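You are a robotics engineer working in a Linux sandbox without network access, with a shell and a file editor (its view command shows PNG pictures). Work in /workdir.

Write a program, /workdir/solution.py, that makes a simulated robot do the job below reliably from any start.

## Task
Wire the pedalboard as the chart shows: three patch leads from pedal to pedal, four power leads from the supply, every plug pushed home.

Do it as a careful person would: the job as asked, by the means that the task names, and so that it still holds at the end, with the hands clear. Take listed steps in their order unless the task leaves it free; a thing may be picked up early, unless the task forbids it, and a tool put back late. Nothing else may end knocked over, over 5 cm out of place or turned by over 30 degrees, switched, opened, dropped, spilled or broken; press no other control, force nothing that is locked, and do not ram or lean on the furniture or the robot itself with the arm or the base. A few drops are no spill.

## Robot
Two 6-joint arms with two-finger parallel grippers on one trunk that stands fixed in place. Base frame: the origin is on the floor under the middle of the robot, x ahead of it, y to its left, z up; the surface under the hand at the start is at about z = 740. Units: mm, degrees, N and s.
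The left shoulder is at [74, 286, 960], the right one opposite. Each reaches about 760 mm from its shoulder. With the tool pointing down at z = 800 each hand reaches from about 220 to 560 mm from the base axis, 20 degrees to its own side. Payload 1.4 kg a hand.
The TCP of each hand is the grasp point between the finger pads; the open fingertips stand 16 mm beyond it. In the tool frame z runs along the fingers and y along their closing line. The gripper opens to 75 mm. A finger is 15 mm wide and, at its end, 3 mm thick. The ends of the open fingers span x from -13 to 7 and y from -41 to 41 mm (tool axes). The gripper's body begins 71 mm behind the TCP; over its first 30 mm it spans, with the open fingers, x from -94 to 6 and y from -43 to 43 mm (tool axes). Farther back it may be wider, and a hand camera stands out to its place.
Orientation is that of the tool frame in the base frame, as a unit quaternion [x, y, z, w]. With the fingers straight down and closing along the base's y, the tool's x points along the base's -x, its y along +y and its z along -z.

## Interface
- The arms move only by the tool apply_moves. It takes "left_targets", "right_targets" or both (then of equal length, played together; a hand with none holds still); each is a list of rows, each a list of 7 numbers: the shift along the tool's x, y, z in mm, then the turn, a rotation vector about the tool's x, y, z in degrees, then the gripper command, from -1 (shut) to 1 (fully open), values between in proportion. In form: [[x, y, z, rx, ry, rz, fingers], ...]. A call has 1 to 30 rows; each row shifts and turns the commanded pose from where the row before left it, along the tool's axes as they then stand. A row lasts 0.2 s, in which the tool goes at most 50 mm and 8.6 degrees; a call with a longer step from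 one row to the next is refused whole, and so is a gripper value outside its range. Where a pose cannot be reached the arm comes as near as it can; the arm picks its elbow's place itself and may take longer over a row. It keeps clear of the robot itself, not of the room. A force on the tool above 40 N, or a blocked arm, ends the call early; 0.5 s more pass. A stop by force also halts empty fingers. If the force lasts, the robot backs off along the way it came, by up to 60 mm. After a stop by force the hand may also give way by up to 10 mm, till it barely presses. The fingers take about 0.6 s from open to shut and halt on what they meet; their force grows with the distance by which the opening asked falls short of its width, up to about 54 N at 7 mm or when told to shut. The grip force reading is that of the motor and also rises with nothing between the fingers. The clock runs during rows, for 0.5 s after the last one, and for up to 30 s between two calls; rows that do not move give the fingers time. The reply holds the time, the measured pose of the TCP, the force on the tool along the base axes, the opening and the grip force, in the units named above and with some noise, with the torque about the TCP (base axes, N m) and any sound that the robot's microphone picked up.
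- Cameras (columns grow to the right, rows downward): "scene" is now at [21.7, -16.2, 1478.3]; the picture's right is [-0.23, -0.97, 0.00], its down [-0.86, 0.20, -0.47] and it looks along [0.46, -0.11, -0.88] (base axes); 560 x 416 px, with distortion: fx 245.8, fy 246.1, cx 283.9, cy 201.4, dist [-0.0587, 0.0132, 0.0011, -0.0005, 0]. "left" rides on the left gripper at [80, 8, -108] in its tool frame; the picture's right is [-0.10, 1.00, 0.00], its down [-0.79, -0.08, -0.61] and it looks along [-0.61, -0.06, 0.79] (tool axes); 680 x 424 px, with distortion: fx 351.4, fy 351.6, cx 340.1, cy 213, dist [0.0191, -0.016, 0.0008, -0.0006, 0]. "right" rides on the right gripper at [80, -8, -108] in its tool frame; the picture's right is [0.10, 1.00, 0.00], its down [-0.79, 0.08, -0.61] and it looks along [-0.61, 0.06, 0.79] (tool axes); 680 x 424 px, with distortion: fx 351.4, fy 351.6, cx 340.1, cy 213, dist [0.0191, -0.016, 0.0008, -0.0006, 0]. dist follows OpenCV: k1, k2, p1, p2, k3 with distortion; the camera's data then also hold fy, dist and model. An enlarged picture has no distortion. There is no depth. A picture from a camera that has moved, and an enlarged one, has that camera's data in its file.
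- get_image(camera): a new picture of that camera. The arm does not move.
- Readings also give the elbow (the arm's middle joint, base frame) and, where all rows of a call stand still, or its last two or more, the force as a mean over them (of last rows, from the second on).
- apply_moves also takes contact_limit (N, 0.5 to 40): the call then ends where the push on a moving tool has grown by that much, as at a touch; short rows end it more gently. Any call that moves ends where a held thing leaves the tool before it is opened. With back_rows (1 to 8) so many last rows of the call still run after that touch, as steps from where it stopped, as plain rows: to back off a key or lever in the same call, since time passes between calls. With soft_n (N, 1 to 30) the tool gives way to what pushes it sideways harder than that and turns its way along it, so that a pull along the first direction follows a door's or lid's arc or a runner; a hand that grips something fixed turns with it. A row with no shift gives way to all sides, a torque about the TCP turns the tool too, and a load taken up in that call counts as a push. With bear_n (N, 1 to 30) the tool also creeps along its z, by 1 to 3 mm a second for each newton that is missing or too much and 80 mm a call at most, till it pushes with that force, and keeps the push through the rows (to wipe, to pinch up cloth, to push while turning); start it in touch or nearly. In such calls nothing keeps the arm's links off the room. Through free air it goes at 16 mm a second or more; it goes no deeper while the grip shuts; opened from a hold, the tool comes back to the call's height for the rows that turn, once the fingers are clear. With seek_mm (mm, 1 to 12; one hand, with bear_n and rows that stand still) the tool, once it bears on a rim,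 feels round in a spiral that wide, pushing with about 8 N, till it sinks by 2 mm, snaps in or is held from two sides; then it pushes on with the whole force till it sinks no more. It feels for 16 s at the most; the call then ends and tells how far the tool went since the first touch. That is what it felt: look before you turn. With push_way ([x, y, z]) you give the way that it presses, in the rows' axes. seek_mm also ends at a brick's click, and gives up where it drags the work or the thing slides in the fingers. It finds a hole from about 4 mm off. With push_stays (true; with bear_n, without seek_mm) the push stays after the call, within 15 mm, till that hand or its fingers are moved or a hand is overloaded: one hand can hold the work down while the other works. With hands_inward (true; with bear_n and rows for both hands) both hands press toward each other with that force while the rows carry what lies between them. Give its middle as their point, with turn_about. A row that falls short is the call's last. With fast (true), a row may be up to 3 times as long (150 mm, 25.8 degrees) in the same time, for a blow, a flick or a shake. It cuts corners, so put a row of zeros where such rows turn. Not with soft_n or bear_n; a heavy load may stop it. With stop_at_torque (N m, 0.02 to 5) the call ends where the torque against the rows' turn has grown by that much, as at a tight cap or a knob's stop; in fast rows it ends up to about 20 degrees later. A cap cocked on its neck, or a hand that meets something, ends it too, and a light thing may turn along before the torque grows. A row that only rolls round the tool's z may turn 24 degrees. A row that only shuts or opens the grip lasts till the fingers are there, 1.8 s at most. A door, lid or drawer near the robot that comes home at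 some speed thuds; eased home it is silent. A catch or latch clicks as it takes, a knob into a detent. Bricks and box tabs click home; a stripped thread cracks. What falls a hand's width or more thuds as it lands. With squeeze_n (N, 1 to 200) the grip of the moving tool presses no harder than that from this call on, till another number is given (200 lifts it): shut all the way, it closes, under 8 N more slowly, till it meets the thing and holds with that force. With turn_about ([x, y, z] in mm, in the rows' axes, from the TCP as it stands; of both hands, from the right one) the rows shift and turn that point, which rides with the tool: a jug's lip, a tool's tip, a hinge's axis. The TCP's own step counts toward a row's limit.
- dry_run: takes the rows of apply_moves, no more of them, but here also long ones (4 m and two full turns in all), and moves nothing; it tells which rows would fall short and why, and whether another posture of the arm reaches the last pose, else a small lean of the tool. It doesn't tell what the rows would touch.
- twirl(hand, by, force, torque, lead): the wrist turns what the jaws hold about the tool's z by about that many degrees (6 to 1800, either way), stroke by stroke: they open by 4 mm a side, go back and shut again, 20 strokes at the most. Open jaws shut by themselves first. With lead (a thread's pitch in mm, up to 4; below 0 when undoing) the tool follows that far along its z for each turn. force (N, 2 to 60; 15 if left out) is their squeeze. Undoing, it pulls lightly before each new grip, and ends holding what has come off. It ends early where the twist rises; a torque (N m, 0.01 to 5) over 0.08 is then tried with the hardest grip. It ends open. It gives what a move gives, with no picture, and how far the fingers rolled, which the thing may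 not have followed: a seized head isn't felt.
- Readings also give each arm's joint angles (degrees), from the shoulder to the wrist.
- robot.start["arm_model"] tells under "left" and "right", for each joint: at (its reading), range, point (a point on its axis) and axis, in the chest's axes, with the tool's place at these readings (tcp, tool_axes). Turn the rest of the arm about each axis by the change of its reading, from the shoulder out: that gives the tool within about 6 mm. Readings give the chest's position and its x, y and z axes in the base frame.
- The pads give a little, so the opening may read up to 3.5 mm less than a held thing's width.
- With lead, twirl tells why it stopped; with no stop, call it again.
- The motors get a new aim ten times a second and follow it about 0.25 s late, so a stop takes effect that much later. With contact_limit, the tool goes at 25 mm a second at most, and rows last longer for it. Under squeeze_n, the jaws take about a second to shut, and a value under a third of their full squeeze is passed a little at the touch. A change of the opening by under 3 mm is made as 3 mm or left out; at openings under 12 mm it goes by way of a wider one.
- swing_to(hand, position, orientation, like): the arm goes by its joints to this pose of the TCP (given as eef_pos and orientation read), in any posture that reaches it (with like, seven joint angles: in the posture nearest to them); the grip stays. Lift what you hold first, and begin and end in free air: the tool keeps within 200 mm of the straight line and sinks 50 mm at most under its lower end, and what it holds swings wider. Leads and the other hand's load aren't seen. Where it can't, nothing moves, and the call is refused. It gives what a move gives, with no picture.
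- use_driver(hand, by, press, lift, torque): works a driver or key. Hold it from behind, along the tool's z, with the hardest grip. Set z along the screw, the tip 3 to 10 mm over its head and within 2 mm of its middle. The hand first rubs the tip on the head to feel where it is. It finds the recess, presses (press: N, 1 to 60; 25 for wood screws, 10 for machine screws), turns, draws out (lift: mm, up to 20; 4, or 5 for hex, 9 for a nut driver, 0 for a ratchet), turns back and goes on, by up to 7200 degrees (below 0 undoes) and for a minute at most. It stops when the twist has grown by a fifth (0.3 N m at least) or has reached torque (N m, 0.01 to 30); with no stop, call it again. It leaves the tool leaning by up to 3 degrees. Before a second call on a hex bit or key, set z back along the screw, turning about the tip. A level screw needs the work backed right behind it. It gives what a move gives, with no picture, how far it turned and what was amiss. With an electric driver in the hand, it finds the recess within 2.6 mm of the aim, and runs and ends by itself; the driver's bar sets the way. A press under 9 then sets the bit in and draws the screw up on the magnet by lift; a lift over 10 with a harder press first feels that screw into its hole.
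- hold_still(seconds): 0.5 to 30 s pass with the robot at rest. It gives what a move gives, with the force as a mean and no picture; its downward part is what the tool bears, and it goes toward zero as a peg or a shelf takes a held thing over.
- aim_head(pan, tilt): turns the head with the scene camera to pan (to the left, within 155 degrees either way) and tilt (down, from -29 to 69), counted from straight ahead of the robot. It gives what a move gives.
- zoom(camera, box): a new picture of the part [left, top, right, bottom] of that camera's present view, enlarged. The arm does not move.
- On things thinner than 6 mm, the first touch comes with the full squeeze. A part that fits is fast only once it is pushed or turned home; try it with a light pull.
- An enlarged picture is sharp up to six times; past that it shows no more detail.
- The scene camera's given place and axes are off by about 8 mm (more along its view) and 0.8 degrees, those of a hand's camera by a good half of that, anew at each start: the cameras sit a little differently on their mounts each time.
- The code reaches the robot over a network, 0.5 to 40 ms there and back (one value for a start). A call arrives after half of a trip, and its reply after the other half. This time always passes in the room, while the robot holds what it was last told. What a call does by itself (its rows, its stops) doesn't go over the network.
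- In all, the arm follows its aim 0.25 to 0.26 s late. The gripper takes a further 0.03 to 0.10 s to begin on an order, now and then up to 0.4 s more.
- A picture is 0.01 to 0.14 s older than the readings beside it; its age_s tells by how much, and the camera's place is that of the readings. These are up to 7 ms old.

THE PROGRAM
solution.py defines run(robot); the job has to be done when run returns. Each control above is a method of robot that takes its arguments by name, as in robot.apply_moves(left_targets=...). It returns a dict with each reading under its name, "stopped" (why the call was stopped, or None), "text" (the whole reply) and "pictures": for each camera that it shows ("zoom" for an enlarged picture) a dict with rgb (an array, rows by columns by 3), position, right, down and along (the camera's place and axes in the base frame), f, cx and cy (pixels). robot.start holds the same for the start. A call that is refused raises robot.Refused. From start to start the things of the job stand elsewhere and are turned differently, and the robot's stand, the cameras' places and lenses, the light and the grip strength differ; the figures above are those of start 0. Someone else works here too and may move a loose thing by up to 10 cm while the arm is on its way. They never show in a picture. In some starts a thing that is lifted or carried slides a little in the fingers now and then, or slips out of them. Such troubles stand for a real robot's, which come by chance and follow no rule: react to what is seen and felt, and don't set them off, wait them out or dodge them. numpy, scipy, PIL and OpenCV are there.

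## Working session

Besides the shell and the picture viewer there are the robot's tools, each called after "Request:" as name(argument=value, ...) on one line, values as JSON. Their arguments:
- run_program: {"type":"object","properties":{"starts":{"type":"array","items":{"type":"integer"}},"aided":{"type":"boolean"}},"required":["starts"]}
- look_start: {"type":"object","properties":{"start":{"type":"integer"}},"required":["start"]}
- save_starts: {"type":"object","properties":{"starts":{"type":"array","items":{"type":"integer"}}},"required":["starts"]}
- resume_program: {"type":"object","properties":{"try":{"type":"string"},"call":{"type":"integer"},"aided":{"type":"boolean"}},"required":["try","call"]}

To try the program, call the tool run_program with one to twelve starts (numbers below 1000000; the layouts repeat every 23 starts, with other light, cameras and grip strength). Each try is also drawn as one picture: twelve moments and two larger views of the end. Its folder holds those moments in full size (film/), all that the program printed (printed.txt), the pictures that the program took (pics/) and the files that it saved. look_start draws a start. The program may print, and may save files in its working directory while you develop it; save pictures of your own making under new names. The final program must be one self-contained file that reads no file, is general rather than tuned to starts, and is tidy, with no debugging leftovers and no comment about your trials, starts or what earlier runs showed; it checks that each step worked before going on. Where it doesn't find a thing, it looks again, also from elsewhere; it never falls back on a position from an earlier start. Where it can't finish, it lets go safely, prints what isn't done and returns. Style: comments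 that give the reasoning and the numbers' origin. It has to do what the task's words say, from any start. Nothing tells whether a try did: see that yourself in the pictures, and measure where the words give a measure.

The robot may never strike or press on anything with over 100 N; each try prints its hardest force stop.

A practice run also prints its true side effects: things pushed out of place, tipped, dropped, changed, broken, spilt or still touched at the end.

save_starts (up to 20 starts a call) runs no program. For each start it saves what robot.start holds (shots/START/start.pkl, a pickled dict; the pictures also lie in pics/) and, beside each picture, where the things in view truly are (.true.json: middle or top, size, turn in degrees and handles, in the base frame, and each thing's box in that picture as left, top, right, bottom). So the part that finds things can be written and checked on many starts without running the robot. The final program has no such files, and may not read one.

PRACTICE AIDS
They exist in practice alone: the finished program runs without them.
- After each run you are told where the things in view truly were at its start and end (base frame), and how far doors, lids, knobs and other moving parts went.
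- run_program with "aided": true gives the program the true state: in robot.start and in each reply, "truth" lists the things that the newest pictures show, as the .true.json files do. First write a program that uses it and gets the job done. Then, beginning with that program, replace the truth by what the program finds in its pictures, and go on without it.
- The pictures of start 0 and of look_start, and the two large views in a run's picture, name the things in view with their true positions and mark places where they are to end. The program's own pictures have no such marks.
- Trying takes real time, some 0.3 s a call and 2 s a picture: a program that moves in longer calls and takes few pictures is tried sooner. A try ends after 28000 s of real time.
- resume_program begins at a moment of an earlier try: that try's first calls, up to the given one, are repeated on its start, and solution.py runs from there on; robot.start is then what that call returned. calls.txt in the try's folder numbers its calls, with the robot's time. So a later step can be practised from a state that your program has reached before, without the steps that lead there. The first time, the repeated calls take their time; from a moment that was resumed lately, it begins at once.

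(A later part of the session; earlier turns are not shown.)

```bash
cd /workdir/dev && cat build.sh && wc -l p1.py p2.py p3.py p4.py && ls /workdir/runs | tail -20
```

```text
#!/bin/bash
# build.sh [python lines for the dev wrapper]  |  build.sh final
cd /workdir; cat dev/p1.py dev/p2.py dev/p3.py dev/p4.py > dev/main.py
if [ "$1" = final ]; then grep -v '#DBG$' dev/main.py > solution.py
else printf "import sys; sys.path.insert(0,'/workdir/dev')\nimport dbg\n$1\nfrom main import run\n" > solution.py; fi
   544 p1.py
   322 p2.py
   391 p3.py
   648 p4.py
  1905 total
054_start225
054_start226
054_start227
054_start228
054_start229
054_start241
055_start299
055_start301
055_start308
055_start310
055_start311
055_start315
055_start316
055_start317
055_start318
055_start319
055_start320
055_start321
056_start317
057_start317
```

```bash
cd /workdir/dev && cat p1.py
```

```text
"""Wires the pedalboard: first the three patch leads, then the four power leads.

The lettering on the pedals ties the three cameras and both arms to the board. The scene camera
finds the leads; a hand camera then measures one plug, on the table and again between the fingers,
and the hand pushes it into its socket until it snaps. After each plug the table is looked over
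anew, so a plug that has slipped, rolled or been moved is simply taken from where it now lies.

Lengths are mm, angles degrees, forces N. Unless said otherwise places are in the board's frame:
origin in the middle of the row of sockets, x into the sockets, y to the left, z up. A heading is
the way a pin or a hand points, seen from above; 0 is into the sockets.
"""
from collections import namedtuple
import copy

import cv2
import numpy as np
from PIL import Image, ImageDraw, ImageFont
from scipy.spatial.transform import Rotation
import dbg  #DBG

# ---------------------------------------------------------------------------------------------
# The job and its things. Sizes are measured on the parts in enlarged pictures.

PEDALS = {'DRIVE': 243., 'PHASE': 137., 'DELAY': -137., 'REVERB': -243.}   # y of their middles
JACKS = {'IN': 31., '9V': 0., 'OUT': -31.}                                  # y from a pedal's middle
SOCKETS = {f'{pedal} {jack}': y + dy for pedal, y in PEDALS.items() for jack, dy in JACKS.items()}
SOCKETS.update({f'supply {n}': 75. - 30 * n for n in (1, 2, 3, 4)})
TOP = 23.05          # the tops of the pedals and of the supply
TABLE = -41.
SOCKET_HEIGHT = 781.  # base frame: the surface at 740, less TABLE

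# The chart behind the board, each line with the colour of the lead that is cut to its length.
Line = namedtuple('Line', 'colour left right')
CHART = [Line('orange', 'DRIVE OUT', 'PHASE IN'), Line('blue', 'PHASE OUT', 'DELAY IN'),
         Line('orange', 'DELAY OUT', 'REVERB IN'),
         Line('black', 'DRIVE 9V', 'supply 1'), Line('white', 'PHASE 9V', 'supply 2'),
         Line('white', 'supply 3', 'DELAY 9V'), Line('black', 'supply 4', 'REVERB 9V')]

# A plug is a pin, an eight-sided body and a strain relief. The pads take it `grip` behind the
# body's front: far enough back for the fingers to stay 4 mm off the pedal when it is home.
# Between the pads, which hide a little of it, it seems `held` wide.
Kind = namedtuple('Kind', 'width body relief pin grip held')
PATCH = Kind(13., 28., 8., 30., 17.5, 13.)
POWER = Kind(10.3, 21.5, 9., 9.5, 15., 10.)
KIND = {'orange': PATCH, 'blue': PATCH, 'white': POWER, 'black': POWER}
TAKES = {socket: KIND[line.colour] for line in CHART for socket in line[1:]}
CABLE = {'orange': 150., 'blue': 312., 'white': 189., 'black': 281.}      # from relief to relief

Plug = namedtuple('Plug', 'middle heading score')     # middle of the body; score 1.2 if all is seen
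Lead = namedtuple('Lead', 'colour plugs socket course')   # loose plugs; the socket that holds the rest


class Miss(Exception):
    """A step didn't work. The job goes on from a fresh look at the table."""


# ---------------------------------------------------------------------------------------------
# Geometry. All of it takes stacks of values as well as single ones.

RAD = np.pi / 180
EX, EY, EZ = np.eye(3)


def norm(v):
    return np.linalg.norm(v, axis=-1)


def wrap(angle):
    return (angle + 180) % 360 - 180


def ramp(x, low, high):
    return np.clip((x - low) / (high - low), 0, 1)


def towards(heading):
    return np.stack([np.cos(heading * RAD), np.sin(heading * RAD), np.zeros(np.shape(heading))], -1)


def bearing(v):
    return np.arctan2(v[..., 1], v[..., 0]) / RAD


def rotm(v):
    """Rotation vector (radians) to matrix."""
    v = np.array(v, float)
    return Rotation.from_rotvec(v.reshape(-1, 3)).as_matrix().reshape(v.shape[:-1] + (3, 3))


def rotv(R):
    return Rotation.from_matrix(np.array(R).reshape(-1, 3, 3)).as_rotvec().reshape(R.shape[:-1])


def about(axis, angle):
    return rotm(np.multiply.outer(angle, axis) * RAD)


def back(R):
    return np.swapaxes(R, -1, -2)


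def apply(R, v):
    return (R @ np.asarray(v)[..., None])[..., 0]


def posture(heading, tilt=30., roll=0.):
    """Tool axes. Tilted by 30 degrees the fingers' slanting front edge stands nearly upright, clear
    of the pedals, and the hand camera sees plug and socket together."""
    return about(EZ, heading) @ about(EX, roll) @ about(EY, -tilt) @ np.diag([-1., 1, -1])


def heading_of(R):
    return bearing(np.cross(R[..., 1], EZ))


def pitch_of(axes):
    """How far a plug points down."""
    return -np.arcsin(axes[2, 0]) / RAD


def corners(xs, ys, zs):
    return np.array([(x, y, z) for x in xs for y in ys for z in zs], float)


# ---------------------------------------------------------------------------------------------
# Pictures, and where a camera stands as told by the board's lettering.

def pick(image, px):
    """The image's values at any array of (column, row)."""
    flat = np.float32(px).reshape(-1, 2)
    block = np.zeros((len(flat) // 1000 + 1, 1000, 2), np.float32)   # remap wants a plane of places
    block.reshape(-1, 2)[:len(flat)] = flat
    out = cv2.remap(image, block, None, cv2.INTER_LINEAR, borderMode=cv2.BORDER_REPLICATE)
    return out.reshape(-1, *image.shape[2:])[:len(flat)].reshape(px.shape[:-1] + image.shape[2:])


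class View:
    """A picture with its lens, and the camera's place p and axes R in the frame of the moment."""

    def __init__(self, reply):
        picture, = reply['pictures'].values()
        self.rgb = picture['rgb']
        self.size = np.array(self.rgb.shape[1::-1])
        self.f = np.array([picture['f'], picture.get('fy', picture['f'])])
        self.centre = np.array([picture['cx'], picture['cy']])
        self.dist = np.array(picture.get('dist', np.zeros(5)), float)
        self.p = np.array(picture['position'], float)
        self.R = rotm(rotv(np.array([picture['right'], picture['down'], picture['along']]).T))

    def at(self, p, R):
        view = copy.copy(self)
        view.p, view.R = p, R
        return view

    def project(self, X):
        X = (X - self.p) @ self.R
        x, y = (np.clip(X[..., i] / np.maximum(X[..., 2], 1e-3), -1.7, 1.7) for i in (0, 1))
        if self.dist.any():
            k1, k2, p1, p2, k3 = self.dist
            r = x * x + y * y
            x, y = x * k + 2 * p1 * x * y + p2 * (r + 2 * x * x), y * k + p1 * (r + 2 * y * y) + 2 * p2 * x * y
        return np.stack([x, y], -1) * self.f + self.centre

    def shows(self, X, border=0):
        px = self.project(X)
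        return ((px > border) & (px < self.size - 1 - border)).all(-1)

    def colours(self, X):
        return pick(self.rgb, self.project(X))

    def drop(self, X, z):
        """X, moved along the line of sight to the height z."""
        return self.p + (X - self.p) * ((z - self.p[2]) / (X[..., 2] - self.p[2]))[..., None]

    def box(self, X):
        px = self.project(X)
        low = np.clip(px.min(0), 0, self.size - 20)
        return [*map(float, low), *map(float, np.clip(px.max(0), low + 20, self.size))]


FINE = 3    # pixels per mm of the marks' patterns
Mark = namedtuple('Mark', 'middle right down pattern channel small')


def lettering(text, width, height):
    sheet = Image.new('L', (900, 160))
    pen = ImageDraw.Draw(sheet)
    pen.text((20, 20), text, 255, ImageFont.load_default(100), stroke_width=2)
    if text == '1':     # the supply's 1 has a foot, that of the built-in font has none
        left, _, right, bottom = sheet.getbbox()
        pen.rectangle((left, bottom - 11, right + 16, bottom - 1), 255)
    size = round(width * FINE), round(height * FINE)
    ink = cv2.resize(np.float32(sheet.crop(sheet.getbbox())), size, interpolation=cv2.INTER_AREA)
    return cv2.GaussianBlur(np.pad(ink, 2 * FINE), (0, 0), 1.)


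def socket_ring(radius, face):
    r = np.hypot(*np.mgrid[-7 * FINE:7 * FINE + 1, -7 * FINE:7 * FINE + 1]) / FINE
    return cv2.GaussianBlur(np.float32(np.where(r < radius, 0, np.where(r < radius + .7, 150, face))), (0, 0), 1.)


def board_marks():
    """All that is printed on the board, and its sockets, each with the colour channel that shows
    it best against its paint: red, yellow (with black letters), green, violet and black."""
    marks = []

    def add(middle, right, down, pattern, channel, small=False):
        marks.append(Mark(np.array(middle, float), right, down, pattern, np.float32(channel), small))

    for name, dy, height, ink, paint in (('DRIVE', -.2, 15.8, EY, EX), ('PHASE', -.3, 14, -EX, EX),
                                         ('DELAY', .6, 14.8, EX, EY), ('REVERB', -.1, 11.7, EY, EZ)):
        add((75.6, PEDALS[name] + dy, TOP), EY, EX, lettering(name, 67.5, height), ink)
        for jack, w, h, on_top, radius in (('IN', 12.6, 10, 1.06, 3.6), ('9V', 16.2, 10, 1.06, 3.15),
                                           ('OUT', 23.3, 8.2, 1, 3.6)):
            y = SOCKETS[f'{name} {jack}']
            add((0, y, 14.75), -EY, -EZ, lettering(jack, w, h), ink)
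            add((9.1, y, TOP), -EY, -EX, lettering(jack, w * on_top, h * on_top), ink)
            add((-.4, y, 0), -EY, -EZ, socket_ring(radius, 200), paint, True)
    grey = .3, .4, .3
    for n in '1234':
        y = SOCKETS[f'supply {n}']
        add((0, y, 14.75), -EY, -EZ, lettering(n, 7.7 if n == '4' else 6.9, 10), grey)
        add((10.6, y + .2, TOP), -EY, -EX, lettering(n, 11 if n == '4' else 9.8, 14.2), grey)
        add((-.4, y, 0), -EY, -EZ, socket_ring(3.15, 15), grey, True)
    add((39.6, -.6, TOP), -EY, -EX, lettering('9 V SUPPLY', 88, 11.2), grey)
    return marks


MARKS = board_marks()


def find_marks(view, reach):
    """The marks that show within `reach` mm of where the view expects them: their places on the
    board, and the points in their planes where they seem to be."""
    def vertex(before, at, after):
        return .5 * (before - after) / min(before - 2 * at + after, -1e-9)

    found = []
    for mark in MARKS:
        sight = (mark.middle - view.p) / norm(mark.middle - view.p)
        facing = sight @ np.cross(mark.right, mark.down) > .2
        # The rings are alike and 30 mm apart, so a wide search would mix them up.
        if not facing or not view.shows(mark.middle, -reach) or (mark.small and reach > 15):
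            continue
        m = int(reach * FINE)
        h, w = mark.pattern.shape
        i, j = np.mgrid[-m:h + m, -m:w + m]
        X = mark.middle + ((j - (w - 1) / 2)[..., None] * mark.right + (i - (h - 1) / 2)[..., None] * mark.down) / FINE
        match = cv2.matchTemplate(view.colours(X).astype(np.float32) @ mark.channel, mark.pattern, cv2.TM_CCOEFF_NORMED)
        i, j = np.unravel_index(match.argmax(), match.shape)
        if match[i, j] > .62 and 0 < i < 2 * m and 0 < j < 2 * m and view.shows(X[i:i + h:h - 1, j:j + w:w - 1]).all():
            shift = ((j - m + vertex(*match[i, j - 1:j + 2])) * mark.right
                     + (i - m + vertex(*match[i - 1:i + 2, j])) * mark.down)
            found.append((mark.middle, mark.middle + shift / FINE))
    return np.array(found).reshape(-1, 2, 3).transpose(1, 0, 2)


def resect(view, spread, turn, reaches):
    """Moves the view to where the marks fit, from within about `spread` mm and `turn` degrees.
    Gives the new view, how many marks agree, and the information matrix of its shift and turn."""
    given, prior = view, np.diag(np.repeat([spread, turn * RAD], 3) ** -2.)
    for reach in reaches:
        X, seen = find_marks(view, reach)
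        if len(X) < 3:
            return given, 0, None
        px = view.project(seen)
        for slack in np.r_[np.geomspace(2 * reach, 1, 10), 1, 1]:    # wrong matches lose weight by and by
            now = view.project(X)
            slopes = np.stack([(view.project(X - .01 * e) - now) / .01 for e in np.eye(3)]
                              + [(view.project(X - 1e-4 * np.cross(e, X - view.p)) - now) / 1e-4 for e in np.eye(3)], -1)
            # A mark is good to 0.2 pixels and to the 0.12 mm of its measured place.
            noise = np.hypot(.2, .12 * view.f[0] / ((X - view.p) @ view.R[:, 2]))[:, None]
            error, slopes = (px - now) / noise, slopes / noise[..., None]
            weight = (1 + (norm(error) / (2.5 * slack)) ** 2) ** -2 / slack ** 2
            info = np.einsum('n,nia,nib->ab', weight, slopes, slopes)
            pull = prior @ np.r_[given.p - view.p, rotv(given.R @ view.R.T)]
            step = np.linalg.solve(info + prior, np.einsum('n,nia,ni->a', weight, slopes, error) + pull)
            view = view.at(view.p + step[:3], rotm(step[3:]) @ view.R)
    return view, (norm(error) < 3).sum(), info


def board_shift(views, reach):
    """How the board has slid on the table, seen by cameras whose places are known: (shift, turn),
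    or None if too few marks agree."""
    X, seen = [], []
    for view in views:
        a, b = find_marks(view, reach)
        X.append(a[:, :2] @ [1, 1j])
        seen.append(view.drop(b, a[:, 2])[:, :2] @ [1, 1j])
    X, seen = np.concatenate(X), np.concatenate(seen)
    if len(X) < 6:
        return None
    error = np.abs(seen - X)
    for slack in np.geomspace(reach, .4, 8):
        weight = (1 + (error / slack) ** 2) ** -2
        a, b = weight @ X / weight.sum(), weight @ seen / weight.sum()
        turn = np.angle(weight @ ((seen - b) * np.conj(X - a)))
        shift = b - a * np.exp(1j * turn)
        error = np.abs(seen - shift - X * np.exp(1j * turn))
    return (np.array([shift.real, shift.imag, 0]), turn / RAD) if (error < .8).sum() >= 6 else None


def find_board(view):
    """The board's origin and axes in the base frame, roughly, from the row of four painted tops."""
    x, y = np.mgrid[250:900:4, -600:600:4]
    tops = np.dstack([x, y, np.full(x.shape, SOCKET_HEIGHT + TOP)])
    hsv = cv2.cvtColor(view.colours(tops), cv2.COLOR_RGB2HSV_FULL).astype(float)
    paints = [cv2.blur(np.float32((np.abs(wrap(hsv[..., 0] * 360 / 256 - hue)) < within) & (hsv[..., 1] > vivid)), (22, 28))
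              for hue, within, vivid in ((0, 14, 110), (46, 14, 110), (132, 35, 70), (262, 28, 70))]
    best = -1, None, None
    for turn in np.arange(-40., 41):
        c, s, _ = towards(turn) / 4
        share = sum(cv2.warpAffine(paint, np.array([[1, 0, -dy * c], [0, 1, dy * s]]), paint.shape[::-1])
                    for paint, dy in zip(paints, PEDALS.values())) / 4
        i = np.unravel_index(share.argmax(), share.shape)
        if share[i] > best[0]:
            best = share[i], tops[i], about(EZ, turn)
    _, middle, axes = best
    return middle - axes @ [52, 0, TOP], axes


# ---------------------------------------------------------------------------------------------
# Finding plugs and cables.

class Plan:
    """A piece of the table as from straight above, a pixel a mm, at the height of a lying plug's
    axis; with a mask (0 to 1) for each colour of lead."""
    HEIGHT = TABLE + 5.5

    def __init__(self, views, low, high):
        self.low = np.round(low[:2])
        x, y = np.mgrid[self.low[0]:high[0], self.low[1]:high[1]]
        self.places = X = np.dstack([x, y, np.full(x.shape, self.HEIGHT)])
        self.rgb = views[0].colours(X)
        for view in views[1:]:
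            self.rgb = np.where(view.shows(X, 2)[..., None], view.colours(X), self.rgb)
        seen = np.any([view.shows(X) for view in views], 0) & ((x < -5) | (np.abs(y) > 322))     # all but the board
        if not seen.any():
            raise Miss('the camera does not see the table')
        # Colours are taken as log ratios to the ground around, which removes light, cast and
        # shade. On the grey table orange is 1.5 redder than blue, blue is -1.1, white is 0.45
        # lighter and black 1.1 darker; the ramps reach about halfway there.
        table = np.where(seen[..., None], self.rgb, np.uint8(np.median(self.rgb[seen], 0)))
        logs, level = np.log(table + np.float32(4)), np.log(cv2.medianBlur(table, 45) + np.float32(4)).mean(2)
        # The hue has a median of its own: between table and dark plate, that of a channel may be a plug's.
        redness = logs[..., 0] - logs[..., 2]
        hue = cv2.medianBlur(np.uint8(np.clip(100 * redness + 128.5, 0, 255)), 45) / np.float32(100) - 1.28
        tone, warmth = logs.mean(2) - level, redness - hue
        plain = ramp(np.abs(warmth), .6, .35)
        dark_ground = np.minimum(level - np.percentile(level[seen], 65) + .35, 0)   # grey isn't white there
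        masks = {'orange': ramp(warmth, .5, 1), 'blue': ramp(-warmth, .35, .75),
                 'white': ramp(tone + dark_ground, .08, .3) * plain, 'black': ramp(-tone, .35, .8) * plain}
        self.masks = {colour: mask * seen for colour, mask in masks.items()}
        # A black plug may shine between its dark edges: one face, 4 mm wide, so much that it is barely
        # darker than the ground, or two of them a little.
        shine = [.85 * cv2.morphologyEx(self.masks['black'], cv2.MORPH_CLOSE, np.ones((n, n))) * ramp(-tone, dark, dark + .25)
                 for n, dark in ((5, 0), (9, .25))]
        self.solids = dict(self.masks, black=np.max([self.masks['black'], *shine], 0))
        self.off_table = cv2.blur(np.float32((dark_ground < -.1) | (np.abs(hue - np.median(hue[seen])) > .25) | ~seen), (41, 41))
        self.ridges = {colour: cv2.GaussianBlur(mask, (0, 0), .8) for colour, mask in self.masks.items()}

    def read(self, image, X):
        return pick(image, (X[..., :2] - self.low)[..., ::-1])

    def draw(self, image, X, value, width):
        cv2.polylines(image, [np.int32(X[:, :2] - self.low)[:, ::-1].copy()], False, value, width)

    def filled(self, colour, plug):
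        """The share of this plug's body that shows its colour. A cable in its place fills 0.35."""
        kind = KIND[colour]
        spots = corners(np.linspace(-.45, .45, 8) * kind.body, np.linspace(-.4, .4, 5) * kind.width, (0,))
        return self.read(self.solids[colour], plug.middle + spots @ about(EZ, plug.heading).T).mean()

    def plugs(self, colour, headings=np.arange(0., 360, 10)):
        """Whatever may be a plug of this colour, the best first. A body is full of the colour and
        has none beside it or ahead; a cable goes on from its rear."""
        kind, mask, solid = KIND[colour], self.masks[colour], self.solids[colour]
        l, w = kind.body / 2, kind.width / 2
        spots, weights = [], []
        for start, end, across, weight in ((1 - l, l - 1, np.linspace(1 - w, w - 1, 4), 1),
                                           (-l, l, (-w - 3.5, -w - 1.5, w + 1.5, w + 3.5), -.6),
                                           (l + 1.5, l + 5, (.5 - w, 1.5 - w, w - 1.5, w - .5), -.4),
                                           (-l - 10, -l - 5, (-w - .5, w + .5), -.2),
                                           (-l - 12, -l - 1, (0,), .2)):
            spots.append(corners(np.linspace(start, end, int((end - start) / 3) + 2), across, (0,)))
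            weights += [weight / len(spots[-1])] * len(spots[-1])
        spots = np.concatenate(spots)

        def fit(X, heading):
            X = X[..., None, :] + spots @ back(about(EZ, heading))
            return self.read(solid, X) @ np.maximum(weights, 0) + self.read(mask, X) @ np.minimum(weights, 0)

        X = np.argwhere(cv2.blur(solid, (7, 7))[::2, ::2] > .66) * 2 + self.low
        X = np.c_[X, np.full(len(X), self.HEIGHT)]
        scores, guesses = fit(X[:, None], headings), []
        while scores.size and scores.max() > .55 and len(guesses) < 30:
            i, j = np.unravel_index(scores.argmax(), scores.shape)
            near = np.mgrid[-2:2.1:.5, -2:2.1:.5, -9:9.1:1.5].reshape(3, -1).T
            score = fit(X[i] + near * [1, 1, 0], headings[j] + near[:, 2])
            best = np.average(near, 0, np.exp((score - score.max()) / .015))
            plug = Plug(X[i] + best * [1, 1, 0], wrap(headings[j] + best[2]), score.max())
            scores[np.ix_(norm(X - plug.middle) < kind.width, np.abs(wrap(headings - plug.heading)) < 120)] = 0
            # Front and rear look much alike; 30 mm of cable tell them apart.
            gaps = self.follow(colour, root(kind, plug), plug.heading + 180, 30)[-1].cost[0]
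            guesses.append((plug.score - .03 * gaps, plug))
        plugs = []
        for worth, plug in sorted(guesses, key=lambda guess: -guess[0]):
            offsets = [np.abs((plug.middle - other.middle) @ about(EZ, other.heading)) for other in plugs]
            if worth > .5 and not any(along < kind.body and across < .7 * kind.width for along, across, _ in offsets):
                plugs.append(plug)
        return plugs

    Step = namedtuple('Step', 'place heading cost parent')

    def follow(self, colour, place, heading, length):
        """The 400 cheapest ways that a cable may take from here, in steps of 3 mm. Bends and steps
        off its colour cost, so it runs straight on under or across another cable."""
        turns = np.arange(-12., 13, 4)
        steps = [self.Step(np.array([place]), np.array([heading]), np.zeros(1), np.zeros(1, int))]
        for _ in range(int(length / 3)):
            last = steps[-1]
            parent, turn = np.repeat(np.arange(len(last.cost)), len(turns)), np.tile(turns, len(last.cost))
            heading = last.heading[parent] + turn
            place = last.place[parent] + 3 * towards(heading)
            cost = last.cost[parent] + (turn / 20) ** 2 + ramp(self.read(self.ridges[colour], place), .85, .1)
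            order = np.argsort(cost)
            alike = np.round(np.c_[place[:, :2] / 1.2, heading % 360 / 8]) @ [1e6, 1e2, 1]
            keep = order[np.sort(np.unique(alike[order], return_index=True)[1])][:400]
            steps.append(self.Step(place[keep], heading[keep], cost[keep], parent[keep]))
        return steps

    @staticmethod
    def join(steps, colour, plug):
        """What it costs to take this plug for the far end of the cable in `steps`, and its course.
        A true lead costs under 10, or some 30 where much of it is hidden."""
        end = root(KIND[colour], plug)
        costs = [step.cost + (norm(step.place - end) / 2.5) ** 2 + (wrap(step.heading - plug.heading) / 20) ** 2
                 + ((3 * n - CABLE[colour]) / 15) ** 2 for n, step in enumerate(steps)]
        n = int(np.argmin([cost.min() for cost in costs]))
        return costs[n].min() + 30 * max(1.05 - plug.score, 0), Plan.course(steps[:n + 1], costs[n].argmin())

    @staticmethod
    def course(steps, i=0):
        """The places along the i-th cheapest of the ways in `steps`."""
        places = []
        for step in steps[::-1]:
            places.append(step.place[i])
            i = step.parent[i]
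        return np.array(places[::-1])


def root(kind, plug):
    """Where the cable leaves a plug."""
    return plug.middle - towards(plug.heading) * (kind.body / 2 + kind.relief - 2)


def body_edges(kind):
    """The 24 edges of a plug's body (x along the pin), and the normals of the two faces at each."""
    def around(angles):
        return np.roll(towards(angles), 1, -1)

    angles = np.arange(8) * 45.
    corner = around(angles + 22.5) * kind.width / 2 / np.cos(22.5 * RAD)
    following, half, cap, face = np.roll(corner, -1, 0), EX * kind.body / 2, np.tile(EX, (8, 1)), around(angles + 45)
    ends = np.stack([np.r_[corner + half, corner + half, corner - half],
                     np.r_[corner - half, following + half, following - half]], 1)
    return ends, np.stack([np.r_[around(angles), cap, -cap], np.r_[face, face, face]], 1)


def fit_plug(view, kind, middle, axes, spread, turn, level=False):
    """Fits the body's edges to an enlarged picture; its known size gives the distance. `spread` is
    how far it may be off (lengthwise in the picture, across, along the sight), with `level` at its
    given height; `turn` is how far it may be turned (roll, pitch, yaw). Gives its middle and axes,
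    and the edges' mean strength."""
    edges, normals = body_edges(kind)
    sight = (middle - view.p) / norm(middle - view.p)
    across = np.cross(np.cross(sight, axes[:, 1]), sight) / norm(np.cross(sight, axes[:, 1]))
    ways = np.array([np.cross(across, sight), across, sight])
    ways[:2] -= level * np.outer(ways[:2, 2] / sight[2], sight)
    sigma = np.r_[spread, np.array(turn) * RAD]
    scale = view.f[0] / ((middle - view.p) @ view.R[:, 2])        # pixels per mm
    image = cv2.GaussianBlur(np.log(view.rgb + np.float32(25)), (0, 0), max(.04 * scale, .6))
    # This filter answers to a step and not to a slope, so soft shadows don't draw the fit.
    sharp = np.float32([.25, .25, 0, -.75, -.75, 0, .75, .75, 0, -.25, -.25])[:, None]
    n, cell = 90, .1 * scale                                      # each edge is sought 9 mm around
    grid = np.mgrid[-n:n + 1, -n:n + 1].transpose(1, 2, 0) * cell
    rng = np.random.default_rng(0)

    def pose(u):
        x = u * sigma
        return middle + x[:, :3] @ ways, axes @ rotm(x[:, 3:] * [0, 1, 1]) @ rotm(x[:, 3:] * EX)

    def strength(u, maps):
        p, R = pose(u)
        off = view.project(p[:, None] + pieces.mean(1) @ back(R)) - centres
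        at = np.clip(np.einsum('sab,nsb->nsa', frames, off) / cell, -n, n) + n
        at[..., 0] += np.arange(len(pieces)) * (2 * n + 1)
        return pick(maps, at[..., ::-1]) @ weights / weights.sum()

    best = np.zeros((1, 6))
    for width, reaches in ((1., (6, 4, 3, 2, 1, 0)), (.25, (3, 2, 1, 0))):
        (p,), (R,) = pose(best)
        seen = (np.einsum('ei,efi->ef', (view.p - p) @ R - edges[:, 0], normals) > 0).any(1)
        pieces = np.array([(a + (b - a) * i / parts, a + (b - a) * (i + 1) / parts) for a, b in edges[seen]
                           for parts in [3 if a[0] != b[0] else 1] for i in range(parts)])
        px = view.project(p + pieces @ R.T)
        centres, lengths = px.mean(1), norm(px[:, 1] - px[:, 0]) + 1e-6
        along = (px[:, 1] - px[:, 0]) / lengths[:, None]
        frames = np.stack([along[:, ::-1] * [1, -1], along], 1)
        weights = lengths * np.where(pieces[:, 0, 0] != pieces[:, 1, 0], .6, 1)
        # For each piece of edge, a map of how strongly an edge of its length and slant shows.
        maps = np.concatenate([np.log1p(norm(cv2.filter2D(cv2.blur(
            pick(image, centre + grid @ frame), (2 * int(.4 * length / cell) + 1, 1)), -1, sharp)) / .03)
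            for centre, frame, length in zip(centres, frames, lengths)])
        u = best + width * np.r_[np.zeros((1, 6)), rng.normal(size=(int(12000 * width), 6))]
        for reach in reaches:     # breed the best poses, on edges that are widened less and less
            widened = cv2.dilate(maps, np.ones((2 * reach + 1, 1)))
            widened = cv2.GaussianBlur(widened, (1, 0), 0, sigmaY=.5 + reach / 2) if reach else maps
            jitter = np.minimum(.03 * (1 + reach) / (sigma * [1, 1, .2, 5, 12, 12]), .5)
            for _ in range(3):
                top = u[np.argsort(.012 * (u ** 2).sum(1) - strength(u, widened))[:30 + 30 * reach]]
                a, b, c = top[rng.integers(len(top), size=(3, 500 + 300 * reach))]
                u = np.r_[top, a + rng.uniform(0, .6, (len(a), 1)) * (b - c) + jitter * rng.normal(size=a.shape)]
        best = top[:5].mean(0)[None]
    (p,), (R,) = pose(best)
    dbg.fit(view, kind, middle, axes, spread, turn, p, R, strength(best, maps)[0])  #DBG
    return p, R, strength(best, maps)[0]


def find_finger(views, outline):
    """The shift that lays a finger's outline (pixels, clockwise) on an edge from dark to light. The
    fingers are what stays dark in the pictures from all places."""
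    px, out = [], []
    for a, b in zip(outline, outline[1:]):
        px += [*np.linspace(a, b, 14)[1:-1]]
        out += [(b - a)[::-1] * [1, -1] / norm(b - a)] * 12
    light = np.minimum(np.max([view.rgb.mean(2) / np.median(view.rgb) for view in views], 0), 1.1).astype(np.float32)
    best = np.zeros(2)
    for reach, step, probe in ((36, 1.5, 2), (2, .1, 1)):
        shifts = best + np.mgrid[-reach:reach:step, -reach:reach:step].reshape(2, -1).T
        outside, inside = (pick(light, shifts[:, None] + px + side * np.array(out)) for side in (probe, -probe))
        best = shifts[np.tanh((outside - inside) * probe ** 2).mean(1).argmax()]
    return best
```

```bash
cd /workdir/dev && cat p2.py
```

```text
# ---------------------------------------------------------------------------------------------
# An arm: where it truly is, and how to bring it somewhere.

class Arm:
    JOINTS = [0, 1, 3, 4, 5, 6]       # of the seven readings; the third joint is fixed
    # The joints give way like springs; these figures come from the readings under known loads.
    STIFFNESS = np.array([80, 80, 80, 10, 10, 10]) * RAD    # N m per degree, from aim to reading
    FLEX = np.array([0, 0, 0, .3, .7, 0])                   # degrees per N m that no reading shows
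    FRICTION = np.array([.12, .25, .25, .3, .22, .15])      # degrees by which a joint stops short, at least
    PLAY = np.array([.12, .02, .01, .01, .04, .03])         # backlash, degrees either way
    # What differs from start to start, with its spread: the six joints' zeros, the camera's shift
    # and turn on its mount, the arm's shift and turn against the board, and the wrist's two flexes.
    SPREAD = np.r_[1, .8, .8, 2.5, 2.5, 3, [4.5] * 3, [.4] * 3, [12] * 3, .3, .4, 1.5, .15, .4]
    # The robot keeps these points of the hand (body, camera, fingers) ahead of or over the upper
    # front edge of the plate that its arms stand on. Both are fitted to what dry_run refuses.
    BULK = np.r_[corners((-78, 6), (-40, 40), (-55, -90, -120)), corners((74,), (3, 13), (-101, -124)),
                 corners((-37, 6), (-33, 33), (-30,)), corners((0,), (-16, 16), (16,))]
    PLATE = np.array([184, 0, 870])

    def __init__(self, robot, board, name):
        self.robot, self.board, self.name = robot, board, name
        self.side = 1 if name == 'left' else -1
        model, chest = robot.start['arm_model'][name], np.array(robot.start['chest position'])
        self.zero, self.limits, points, axes = (np.array(model[key])[self.JOINTS] for key in ('at', 'range', 'point', 'axis'))
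        self.points, self.axes = points + chest, axes / norm(axes)[:, None]
        self.tcp, self.tool = model['tcp'] + chest, rotm(rotv(np.array(model['tool_axes']).T))
        self.errors, self.doubt = np.zeros(20), np.diag(self.SPREAD ** 2)
        self.errors[18:] = .3, .9
        self.q, self.play = self.zero, np.zeros(6)
        self.read(robot.start)
        self.commanded, self.aim, self.width = self.reading, self.q, 75.
        self.other, self.snaps = None, 0

    def read(self, reply):
        self.reply = reply
        self.reading = (np.array(reply[self.name + '_eef_pos'], float),
                        Rotation.from_quat(reply[self.name + '_orientation']).as_matrix())
        q = np.array(reply[self.name + '_joint angles'])[self.JOINTS]
        p, _, points, axes = self.chain(q)      # the joints read to 0.1 degrees only; the TCP's reading is finer
        slopes = np.cross(axes, p - points) * RAD
        q = q + slopes @ np.linalg.solve(slopes.T @ slopes + 5 * np.eye(3), self.reading[0] - p)
        self.q, self.play = q, np.clip(self.play - (q - self.q), -self.PLAY, self.PLAY)
        self.opening = reply[self.name + '_gripper_width']

    def chain(self, q):
        """As the robot reckons it, in the base frame: TCP, tool axes, the joints' points and axes."""
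        turns = rotm(self.axes * ((q - self.zero) * RAD)[..., None])
        R, shift, points, axes = np.broadcast_to(np.eye(3), q.shape[:-1] + (3, 3)), 0, [], []
        for i in range(6):
            points.append(R @ self.points[i] + shift)
            axes.append(R @ self.axes[i])
            R = R @ turns[..., i, :, :]
            shift = points[-1] - R @ self.points[i]
        return R @ self.tcp + shift, R @ self.tool, np.stack(points, -2), np.stack(axes, -2)

    def load(self, q):
        """The torque (N m) of the hand's 1.3 kg on the fourth and fifth joints."""
        _, R, points, axes = self.chain(q)
        centre = (.35 * points[..., 4, :] + .95 * points[..., 5, :] + 30 * R[..., 2]) / 1.3
        return (np.cross(centre[..., None, :] - points[..., 3:5, :], -1.3 * 9.81e-3 * EZ) * axes[..., 3:5, :]).sum(-1)

    def model(self, q):
        """The same as `chain`, but as it truly is, and in the board's frame."""
        true = q + self.errors[:6]
        true[..., 3:5] += self.load(q) * self.errors[18:]
        p, R, points, axes = self.chain(true)
        turn = self.board.turn.T @ rotm(self.errors[15:18] * RAD) @ self.board.axes.T
        shift = (self.errors[12:15] - self.board.shift) @ self.board.turn - turn @ self.board.origin
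        return p @ turn.T + shift, turn @ R, points @ turn.T + shift, axes @ turn.T

    def pose(self, pushing=False):
        """Where the tool is."""
        flex = self.FLEX * self.STIFFNESS * (self.aim - self.q) if pushing else 0
        return self.model(self.q + self.play - flex)[:2]

    def solve(self, p, R, q=None):
        """Joint angles for tool poses, and their margins (-99: out of reach)."""
        p = np.broadcast_to(p, np.broadcast_shapes(np.shape(p), R.shape[:-1]))
        if q is None:
            azimuth = bearing(p - self.model(self.q)[2][0])
            q = np.stack(np.broadcast_arrays(-self.side * azimuth, 30, 100, 40, 90,
                                             self.side * wrap(heading_of(R) - azimuth)), -1)
        q = np.array(np.broadcast_to(q, p.shape[:-1] + (6,)), float)
        for _ in range(16):
            at, Q, points, axes = self.model(q)
            error = np.concatenate([p - at, 200 * rotv(R @ back(Q))], -1)    # a turn counts at 200 mm
            if norm(error).max() < .03:
                break
            slopes = np.concatenate([np.cross(axes, at[..., None, :] - points), 200 * axes], -1)
            step = np.linalg.solve(slopes @ back(slopes) + 25 * np.eye(6), slopes @ error[..., None])[..., 0] / RAD
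            q += step / np.maximum(np.abs(step).max(-1, keepdims=True) / 20, 1)
            q[..., 2] = np.maximum(q[..., 2], 5)      # the elbow stays bent the one way
        return q, np.where(norm(error) < .5, self.margin(q), -99)

    def margin(self, q):
        """Degrees left to the nearest joint's end; or, if fewer, half the mm left to the robot's plate."""
        p, R = self.chain(q)[:2]
        room = (p[..., None, :] + self.BULK * [1, self.side, 1] @ back(R) - self.PLATE)[..., ::2].max(-1).min(-1)
        return np.minimum(np.minimum(q - self.limits[:, 0], self.limits[:, 1] - q).min(-1), room / 2)

    # Seeing. Each picture of the board corrects the errors, as in a Kalman filter.

    def picture(self, box=None):
        """A picture whose camera pose is the one given with it, in the tool's frame."""
        view = View(self.robot.zoom(camera=self.name, box=box) if box else self.robot.get_image(camera=self.name))
        R = self.chain(self.q)[1]
        return view.at((view.p - self.reading[0]) @ R, R.T @ view.R)

    def in_tool(self, picture, errors=None):
        errors = self.errors if errors is None else errors
        turn = rotm(errors[9:12] * RAD)
        return picture.at(turn @ picture.p + errors[6:9], turn @ picture.R)

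    def in_room(self, picture):
        (p, R), view = self.pose(), self.in_tool(picture)
        return view.at(p + R @ view.p, R @ view.R)

    def zoom(self, X):
        """An enlarged picture round points of the tool's frame."""
        return self.picture(self.in_tool(self.wide).box(X))

    def slopes(self, view):
        """How each of the errors shifts and turns the camera."""
        def turning(axes, pivots):
            return np.hstack([np.cross(axes, view.p - pivots), axes]) * RAD

        def shifting(axes):
            return np.hstack([axes, 0 * axes])

        p, R, points, axes = self.model(self.q)
        joints, first = turning(axes, points), self.board.turn
        return np.vstack([joints, shifting(R.T), turning(R.T, p), shifting(first),
                          turning(first, (self.errors[12:15] - self.board.shift) @ first),
                          joints[3:5] * self.load(self.q)[:, None]]).T

    def learn(self, misfit, noise):
        """One update of the filter. `misfit` gives measured minus expected, and the latter's slopes."""
        before = self.errors
        for _ in range(4):
            error, slopes = misfit()
            gain = self.doubt @ slopes.T @ np.linalg.inv(slopes @ self.doubt @ slopes.T + noise)
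            self.errors = before + gain @ (error + slopes @ (self.errors - before))
        self.doubt = self.doubt - gain @ slopes @ self.doubt

    def look(self):
        """A whole picture, placed by the model; and placed by the board's marks (None if too few show)."""
        self.wide = self.picture()
        view = self.in_room(self.wide)
        noise = np.diag(np.repeat([.35, .1 * RAD], 3) ** 2)       # what the model leaves unexplained
        doubt = np.diag(self.slopes(view) @ self.doubt @ self.slopes(view).T + noise)
        spread, turn = np.sqrt(doubt[:3].sum()), np.sqrt(doubt[3:].sum()) / RAD
        seen, marks, info = resect(view, spread, turn, (32, 10, 3) if turn > 1 else (8, 3))
        if marks < (10 if turn > 1 else 5):
            dbg.log('  no marks', self.name, marks)  #DBG
            return view, None

        def misfit():
            now = self.in_room(self.wide)
            return np.r_[seen.p - now.p, rotv(seen.R @ now.R.T)], self.slopes(now)

        noise = noise + np.linalg.inv(info + np.diag([.01] * 3 + [100] * 3))
        error, slopes = misfit()
        e0 = error  #DBG
        chi = error @ np.linalg.solve(slopes @ self.doubt @ slopes.T + noise, error)  #DBG
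        if error @ np.linalg.solve(slopes @ self.doubt @ slopes.T + noise, error) < 100:    # else the board has moved
            self.learn(misfit, noise)
        dbg.log('  look', self.name, marks, e0[:3], e0[3:] / RAD, 'res', misfit()[0][:3], round(chi))  #DBG
        return self.in_room(self.wide), seen

    def learn_fingertips(self, pictures):
        """The board shows where the camera is, the wide open fingers how it sits on the hand."""
        right = np.array([(-27, 37.5, -10), (-7, 37.5, 16), (5, 37.5, 16), (5, 40.3, 16), (4.9, 44.1, -8)])
        fingers = np.array([right, right[::-1] * [1, -1, 1]])

        def middles(errors):
            return self.in_tool(self.wide, errors).project(fingers).mean(1).ravel()

        def misfit():
            shifts = [find_finger(pictures, outline) for outline in self.in_tool(self.wide).project(fingers)]
            moved = np.array([middles(self.errors + .01 * e) for e in np.eye(20)])
            return np.ravel(shifts), (moved - middles(self.errors)).T / .01

        before = self.errors, self.doubt
        e0 = misfit()[0]  #DBG
        self.learn(misfit, .5 ** 2 * np.eye(4))
        dbg.log('  tips', self.name, e0, misfit()[0], before[0][6:12], self.errors[6:12])  #DBG
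        if norm(misfit()[0]) < 1.5 and np.abs(self.errors[9:12]).max() < 1.5:
            return True
        self.errors, self.doubt = before      # no place of the camera explains both fingers
        return False

    # Moving. Moves are planned in joint angles, so the arm's aim is known at all times.

    def legs(self, qs):
        """The shifts and turns, in the tool's axes, from the commanded pose through these postures."""
        p, R = (np.concatenate([[now], then]) for now, then in zip(self.commanded, self.chain(np.array(qs))))
        return np.hstack([apply(back(R[:-1]), np.diff(p, axis=0)), rotv(back(R[:-1]) @ R[1:]) / RAD])

    def send(self, qs, others=None, **options):
        """Takes the arm through these postures; and, in step with it, the other arm through those."""
        moves = {self: qs, self.other: others} if others else {self: qs}
        legs = {arm: arm.legs(moves[arm]) for arm in moves}
        counts = np.max([norm(each.reshape(-1, 2, 3)) / (49, 8.5) for each in legs.values()], (0, 2)).astype(int) + 1   # a row's limits
        rows = {arm: np.array([[*leg[:3] @ rotm(leg[3:] * RAD * i / n) / n, *leg[3:] / n, arm.width / 37.5 - 1]
                               for leg, n in zip(legs[arm], counts) for i in range(n)]) for arm in moves}
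        for i in range(0, counts.sum(), 30):
            reply = self.robot.apply_moves(**{arm.name + '_targets': rows[arm][i:i + 30].tolist() for arm in moves}, **options)
            dbg.reply(reply)  #DBG
            self.read(reply)
            self.other.read(reply)
            self.snaps += 'snap' in reply['text']
            if reply['stopped'] or 'out of reach' in reply['text']:
                self.regain()
                self.other.regain()
                raise Miss(reply['stopped'] or f'the {self.name} arm fell short')
        for arm in moves:
            arm.commanded, arm.aim = arm.chain(moves[arm][-1])[:2], moves[arm][-1]

    def regain(self):
        """Sets the commanded pose to where the hand is, after a move that ended elsewhere."""
        here, q = self.reading, self.q
        try:
            self.read(self.robot.swing_to(hand=self.name, position=self.reply[self.name + '_eef_pos'],
                                          orientation=self.reply[self.name + '_orientation'],
                                          like=self.reply[self.name + '_joint angles']))
        except self.robot.Refused as why:
            print(f'{self.name} arm: {why}')
        self.commanded, self.aim = here, q

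    def arc(self, q0, q1, step=40):
        """From one posture to another by the joints."""
        (p0, p1), _, _, _ = self.model(np.array([q0, q1]))
        n = int(max(1.15 * norm(p1 - p0) / step, np.abs(q1 - q0).max() / 6)) + 1
        return list(np.linspace(q0, q1, n + 1)[1:])

    def line(self, q0, p1, R1, step=25):
        """From a posture to a pose in a straight line; where that can't be, in an arch or by the joints."""
        q1, margin = self.solve(p1, R1)
        if margin < -1:
            raise Miss(f'out of the {self.name} arm\'s reach')
        p0, R0 = self.model(q0)[:2]
        turn = wrap(heading_of(R1) - heading_of(R0))
        turn += 360 * np.round((self.turn(q0, q1) - turn) / 360)
        rest = rotv(R0.T @ about(EZ, -turn) @ R1)
        n = int(max(norm(p1 - p0) / step, (abs(turn) + norm(rest) / RAD) / 6)) + 1
        t = np.arange(1, n + 1)[:, None] / n
        for arch in (0, 20, 45):
            qs, margins = self.solve(p0 + t * (p1 - p0) + arch * np.sin(np.pi * t) * EZ,
                                     about(EZ, turn * t[:, 0]) @ R0 @ rotm(rest * t), q0 + t * (q1 - q0))
            if margins.min() >= min(0, self.margin(q0), margin) - .1:
                return list(qs)
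        return self.arc(q0, q1, step)

    def turn(self, q0, q1):
        """About how far, and which way round, the hand turns between two postures."""
        return self.side * ((q1 - q0)[..., 5] - (q1 - q0)[..., 0])

    def route(self, *poses, swing=False):
        qs = self.arc(self.aim, self.solve(*poses[0])[0]) if swing else self.line(self.aim, *poses[0])
        for pose in poses[1:]:
            qs += self.line(qs[-1], *pose)
        return qs

    def lag(self):
        """How far the hand is held back from its aim. Friction and weight explain up to 10 mm."""
        return norm(self.commanded[0] - self.reading[0])

    def go(self, *poses, swing=False):
        """Through these poses in free air; with `swing`, by the joints to the first."""
        qs = self.route(*poses, swing=swing)
        self.send(qs + qs[-1:])
        if self.lag() > 35:
            dbg.log('  short', self.aim - self.q)  #DBG
            self.regain()
            raise Miss(f'the {self.name} arm did not get where it was sent')

    def carry(self, *poses):
        """Like `go`, with a lead in the hand. Should its cable catch, the soft arm would pull with
        about 10 N more for each 50 mm, so it goes in such stretches, and back if it is held."""
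        qs = [self.aim] + self.route(*poses)
        legs = self.legs(qs)
        ends = [*np.flatnonzero(np.diff(np.cumsum(norm(legs[:, :3]) + norm(legs[:, 3:])) // 60)) + 1, len(qs) - 1]
        for start, end in zip([0] + ends, ends):
            self.send(qs[start + 1:end + 1] or qs[-1:])
            dbg.lags.append(round(self.lag()))  #DBG
            if self.lag() > 22:
                dbg.log('  caught', self.pose()[0], self.commanded[0] - self.reading[0], self.reply[self.name + '_force'])  #DBG
                self.send(qs[end::-1])
                raise Miss('its cable has caught on something')
        dbg.log('  lags', dbg.lags); dbg.lags.clear()  #DBG

    def nudge(self, p, R):
        """A short move that makes up for friction and backlash. A joint that goes on the same way
        will lag as it does now; one that turns back will lag on the other side."""
        short = self.solve(p, R, self.q)[0] - self.q - self.play
        way, lag = np.tanh(short / .1), self.aim - self.q
        slack = np.maximum(self.FRICTION - np.sign(short) * lag, 0) + self.PLAY + np.sign(short) * self.play
        aim = np.clip(self.aim + short + way * slack, *(self.limits + [1, -1]).T)
        self.send(self.arc(self.aim, aim, 10) + [aim])

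    def settle(self, p, R, within, tries):
        """Brings the tool exactly to a pose close by. Gives what is left of the way."""
        for _ in range(tries):
            at, Q = self.pose()
            dbg.log('     settle', p - at, rotv(R @ Q.T) / RAD)  #DBG
            if norm(p - at) < within and norm(rotv(R @ Q.T)) < RAD:
                break
            self.nudge(p, R)
        return p - self.pose()[0]

    def give(self, q, point, force):
        """How far the joints give when the tool presses on a point with this force. The wrist is so
        soft that a plain push of 12 N would tip the hand by 20 degrees; to push straight, each
        joint has to be aimed so far beyond its place."""
        points, axes = self.model(q)[2:]
        return np.cross(axes, point - points) @ force / 1000 * (1 / self.STIFFNESS + self.FLEX)

    def grip(self, width, squeeze=200):
        self.width = width
        self.send([self.aim] * 3, squeeze_n=squeeze)
```

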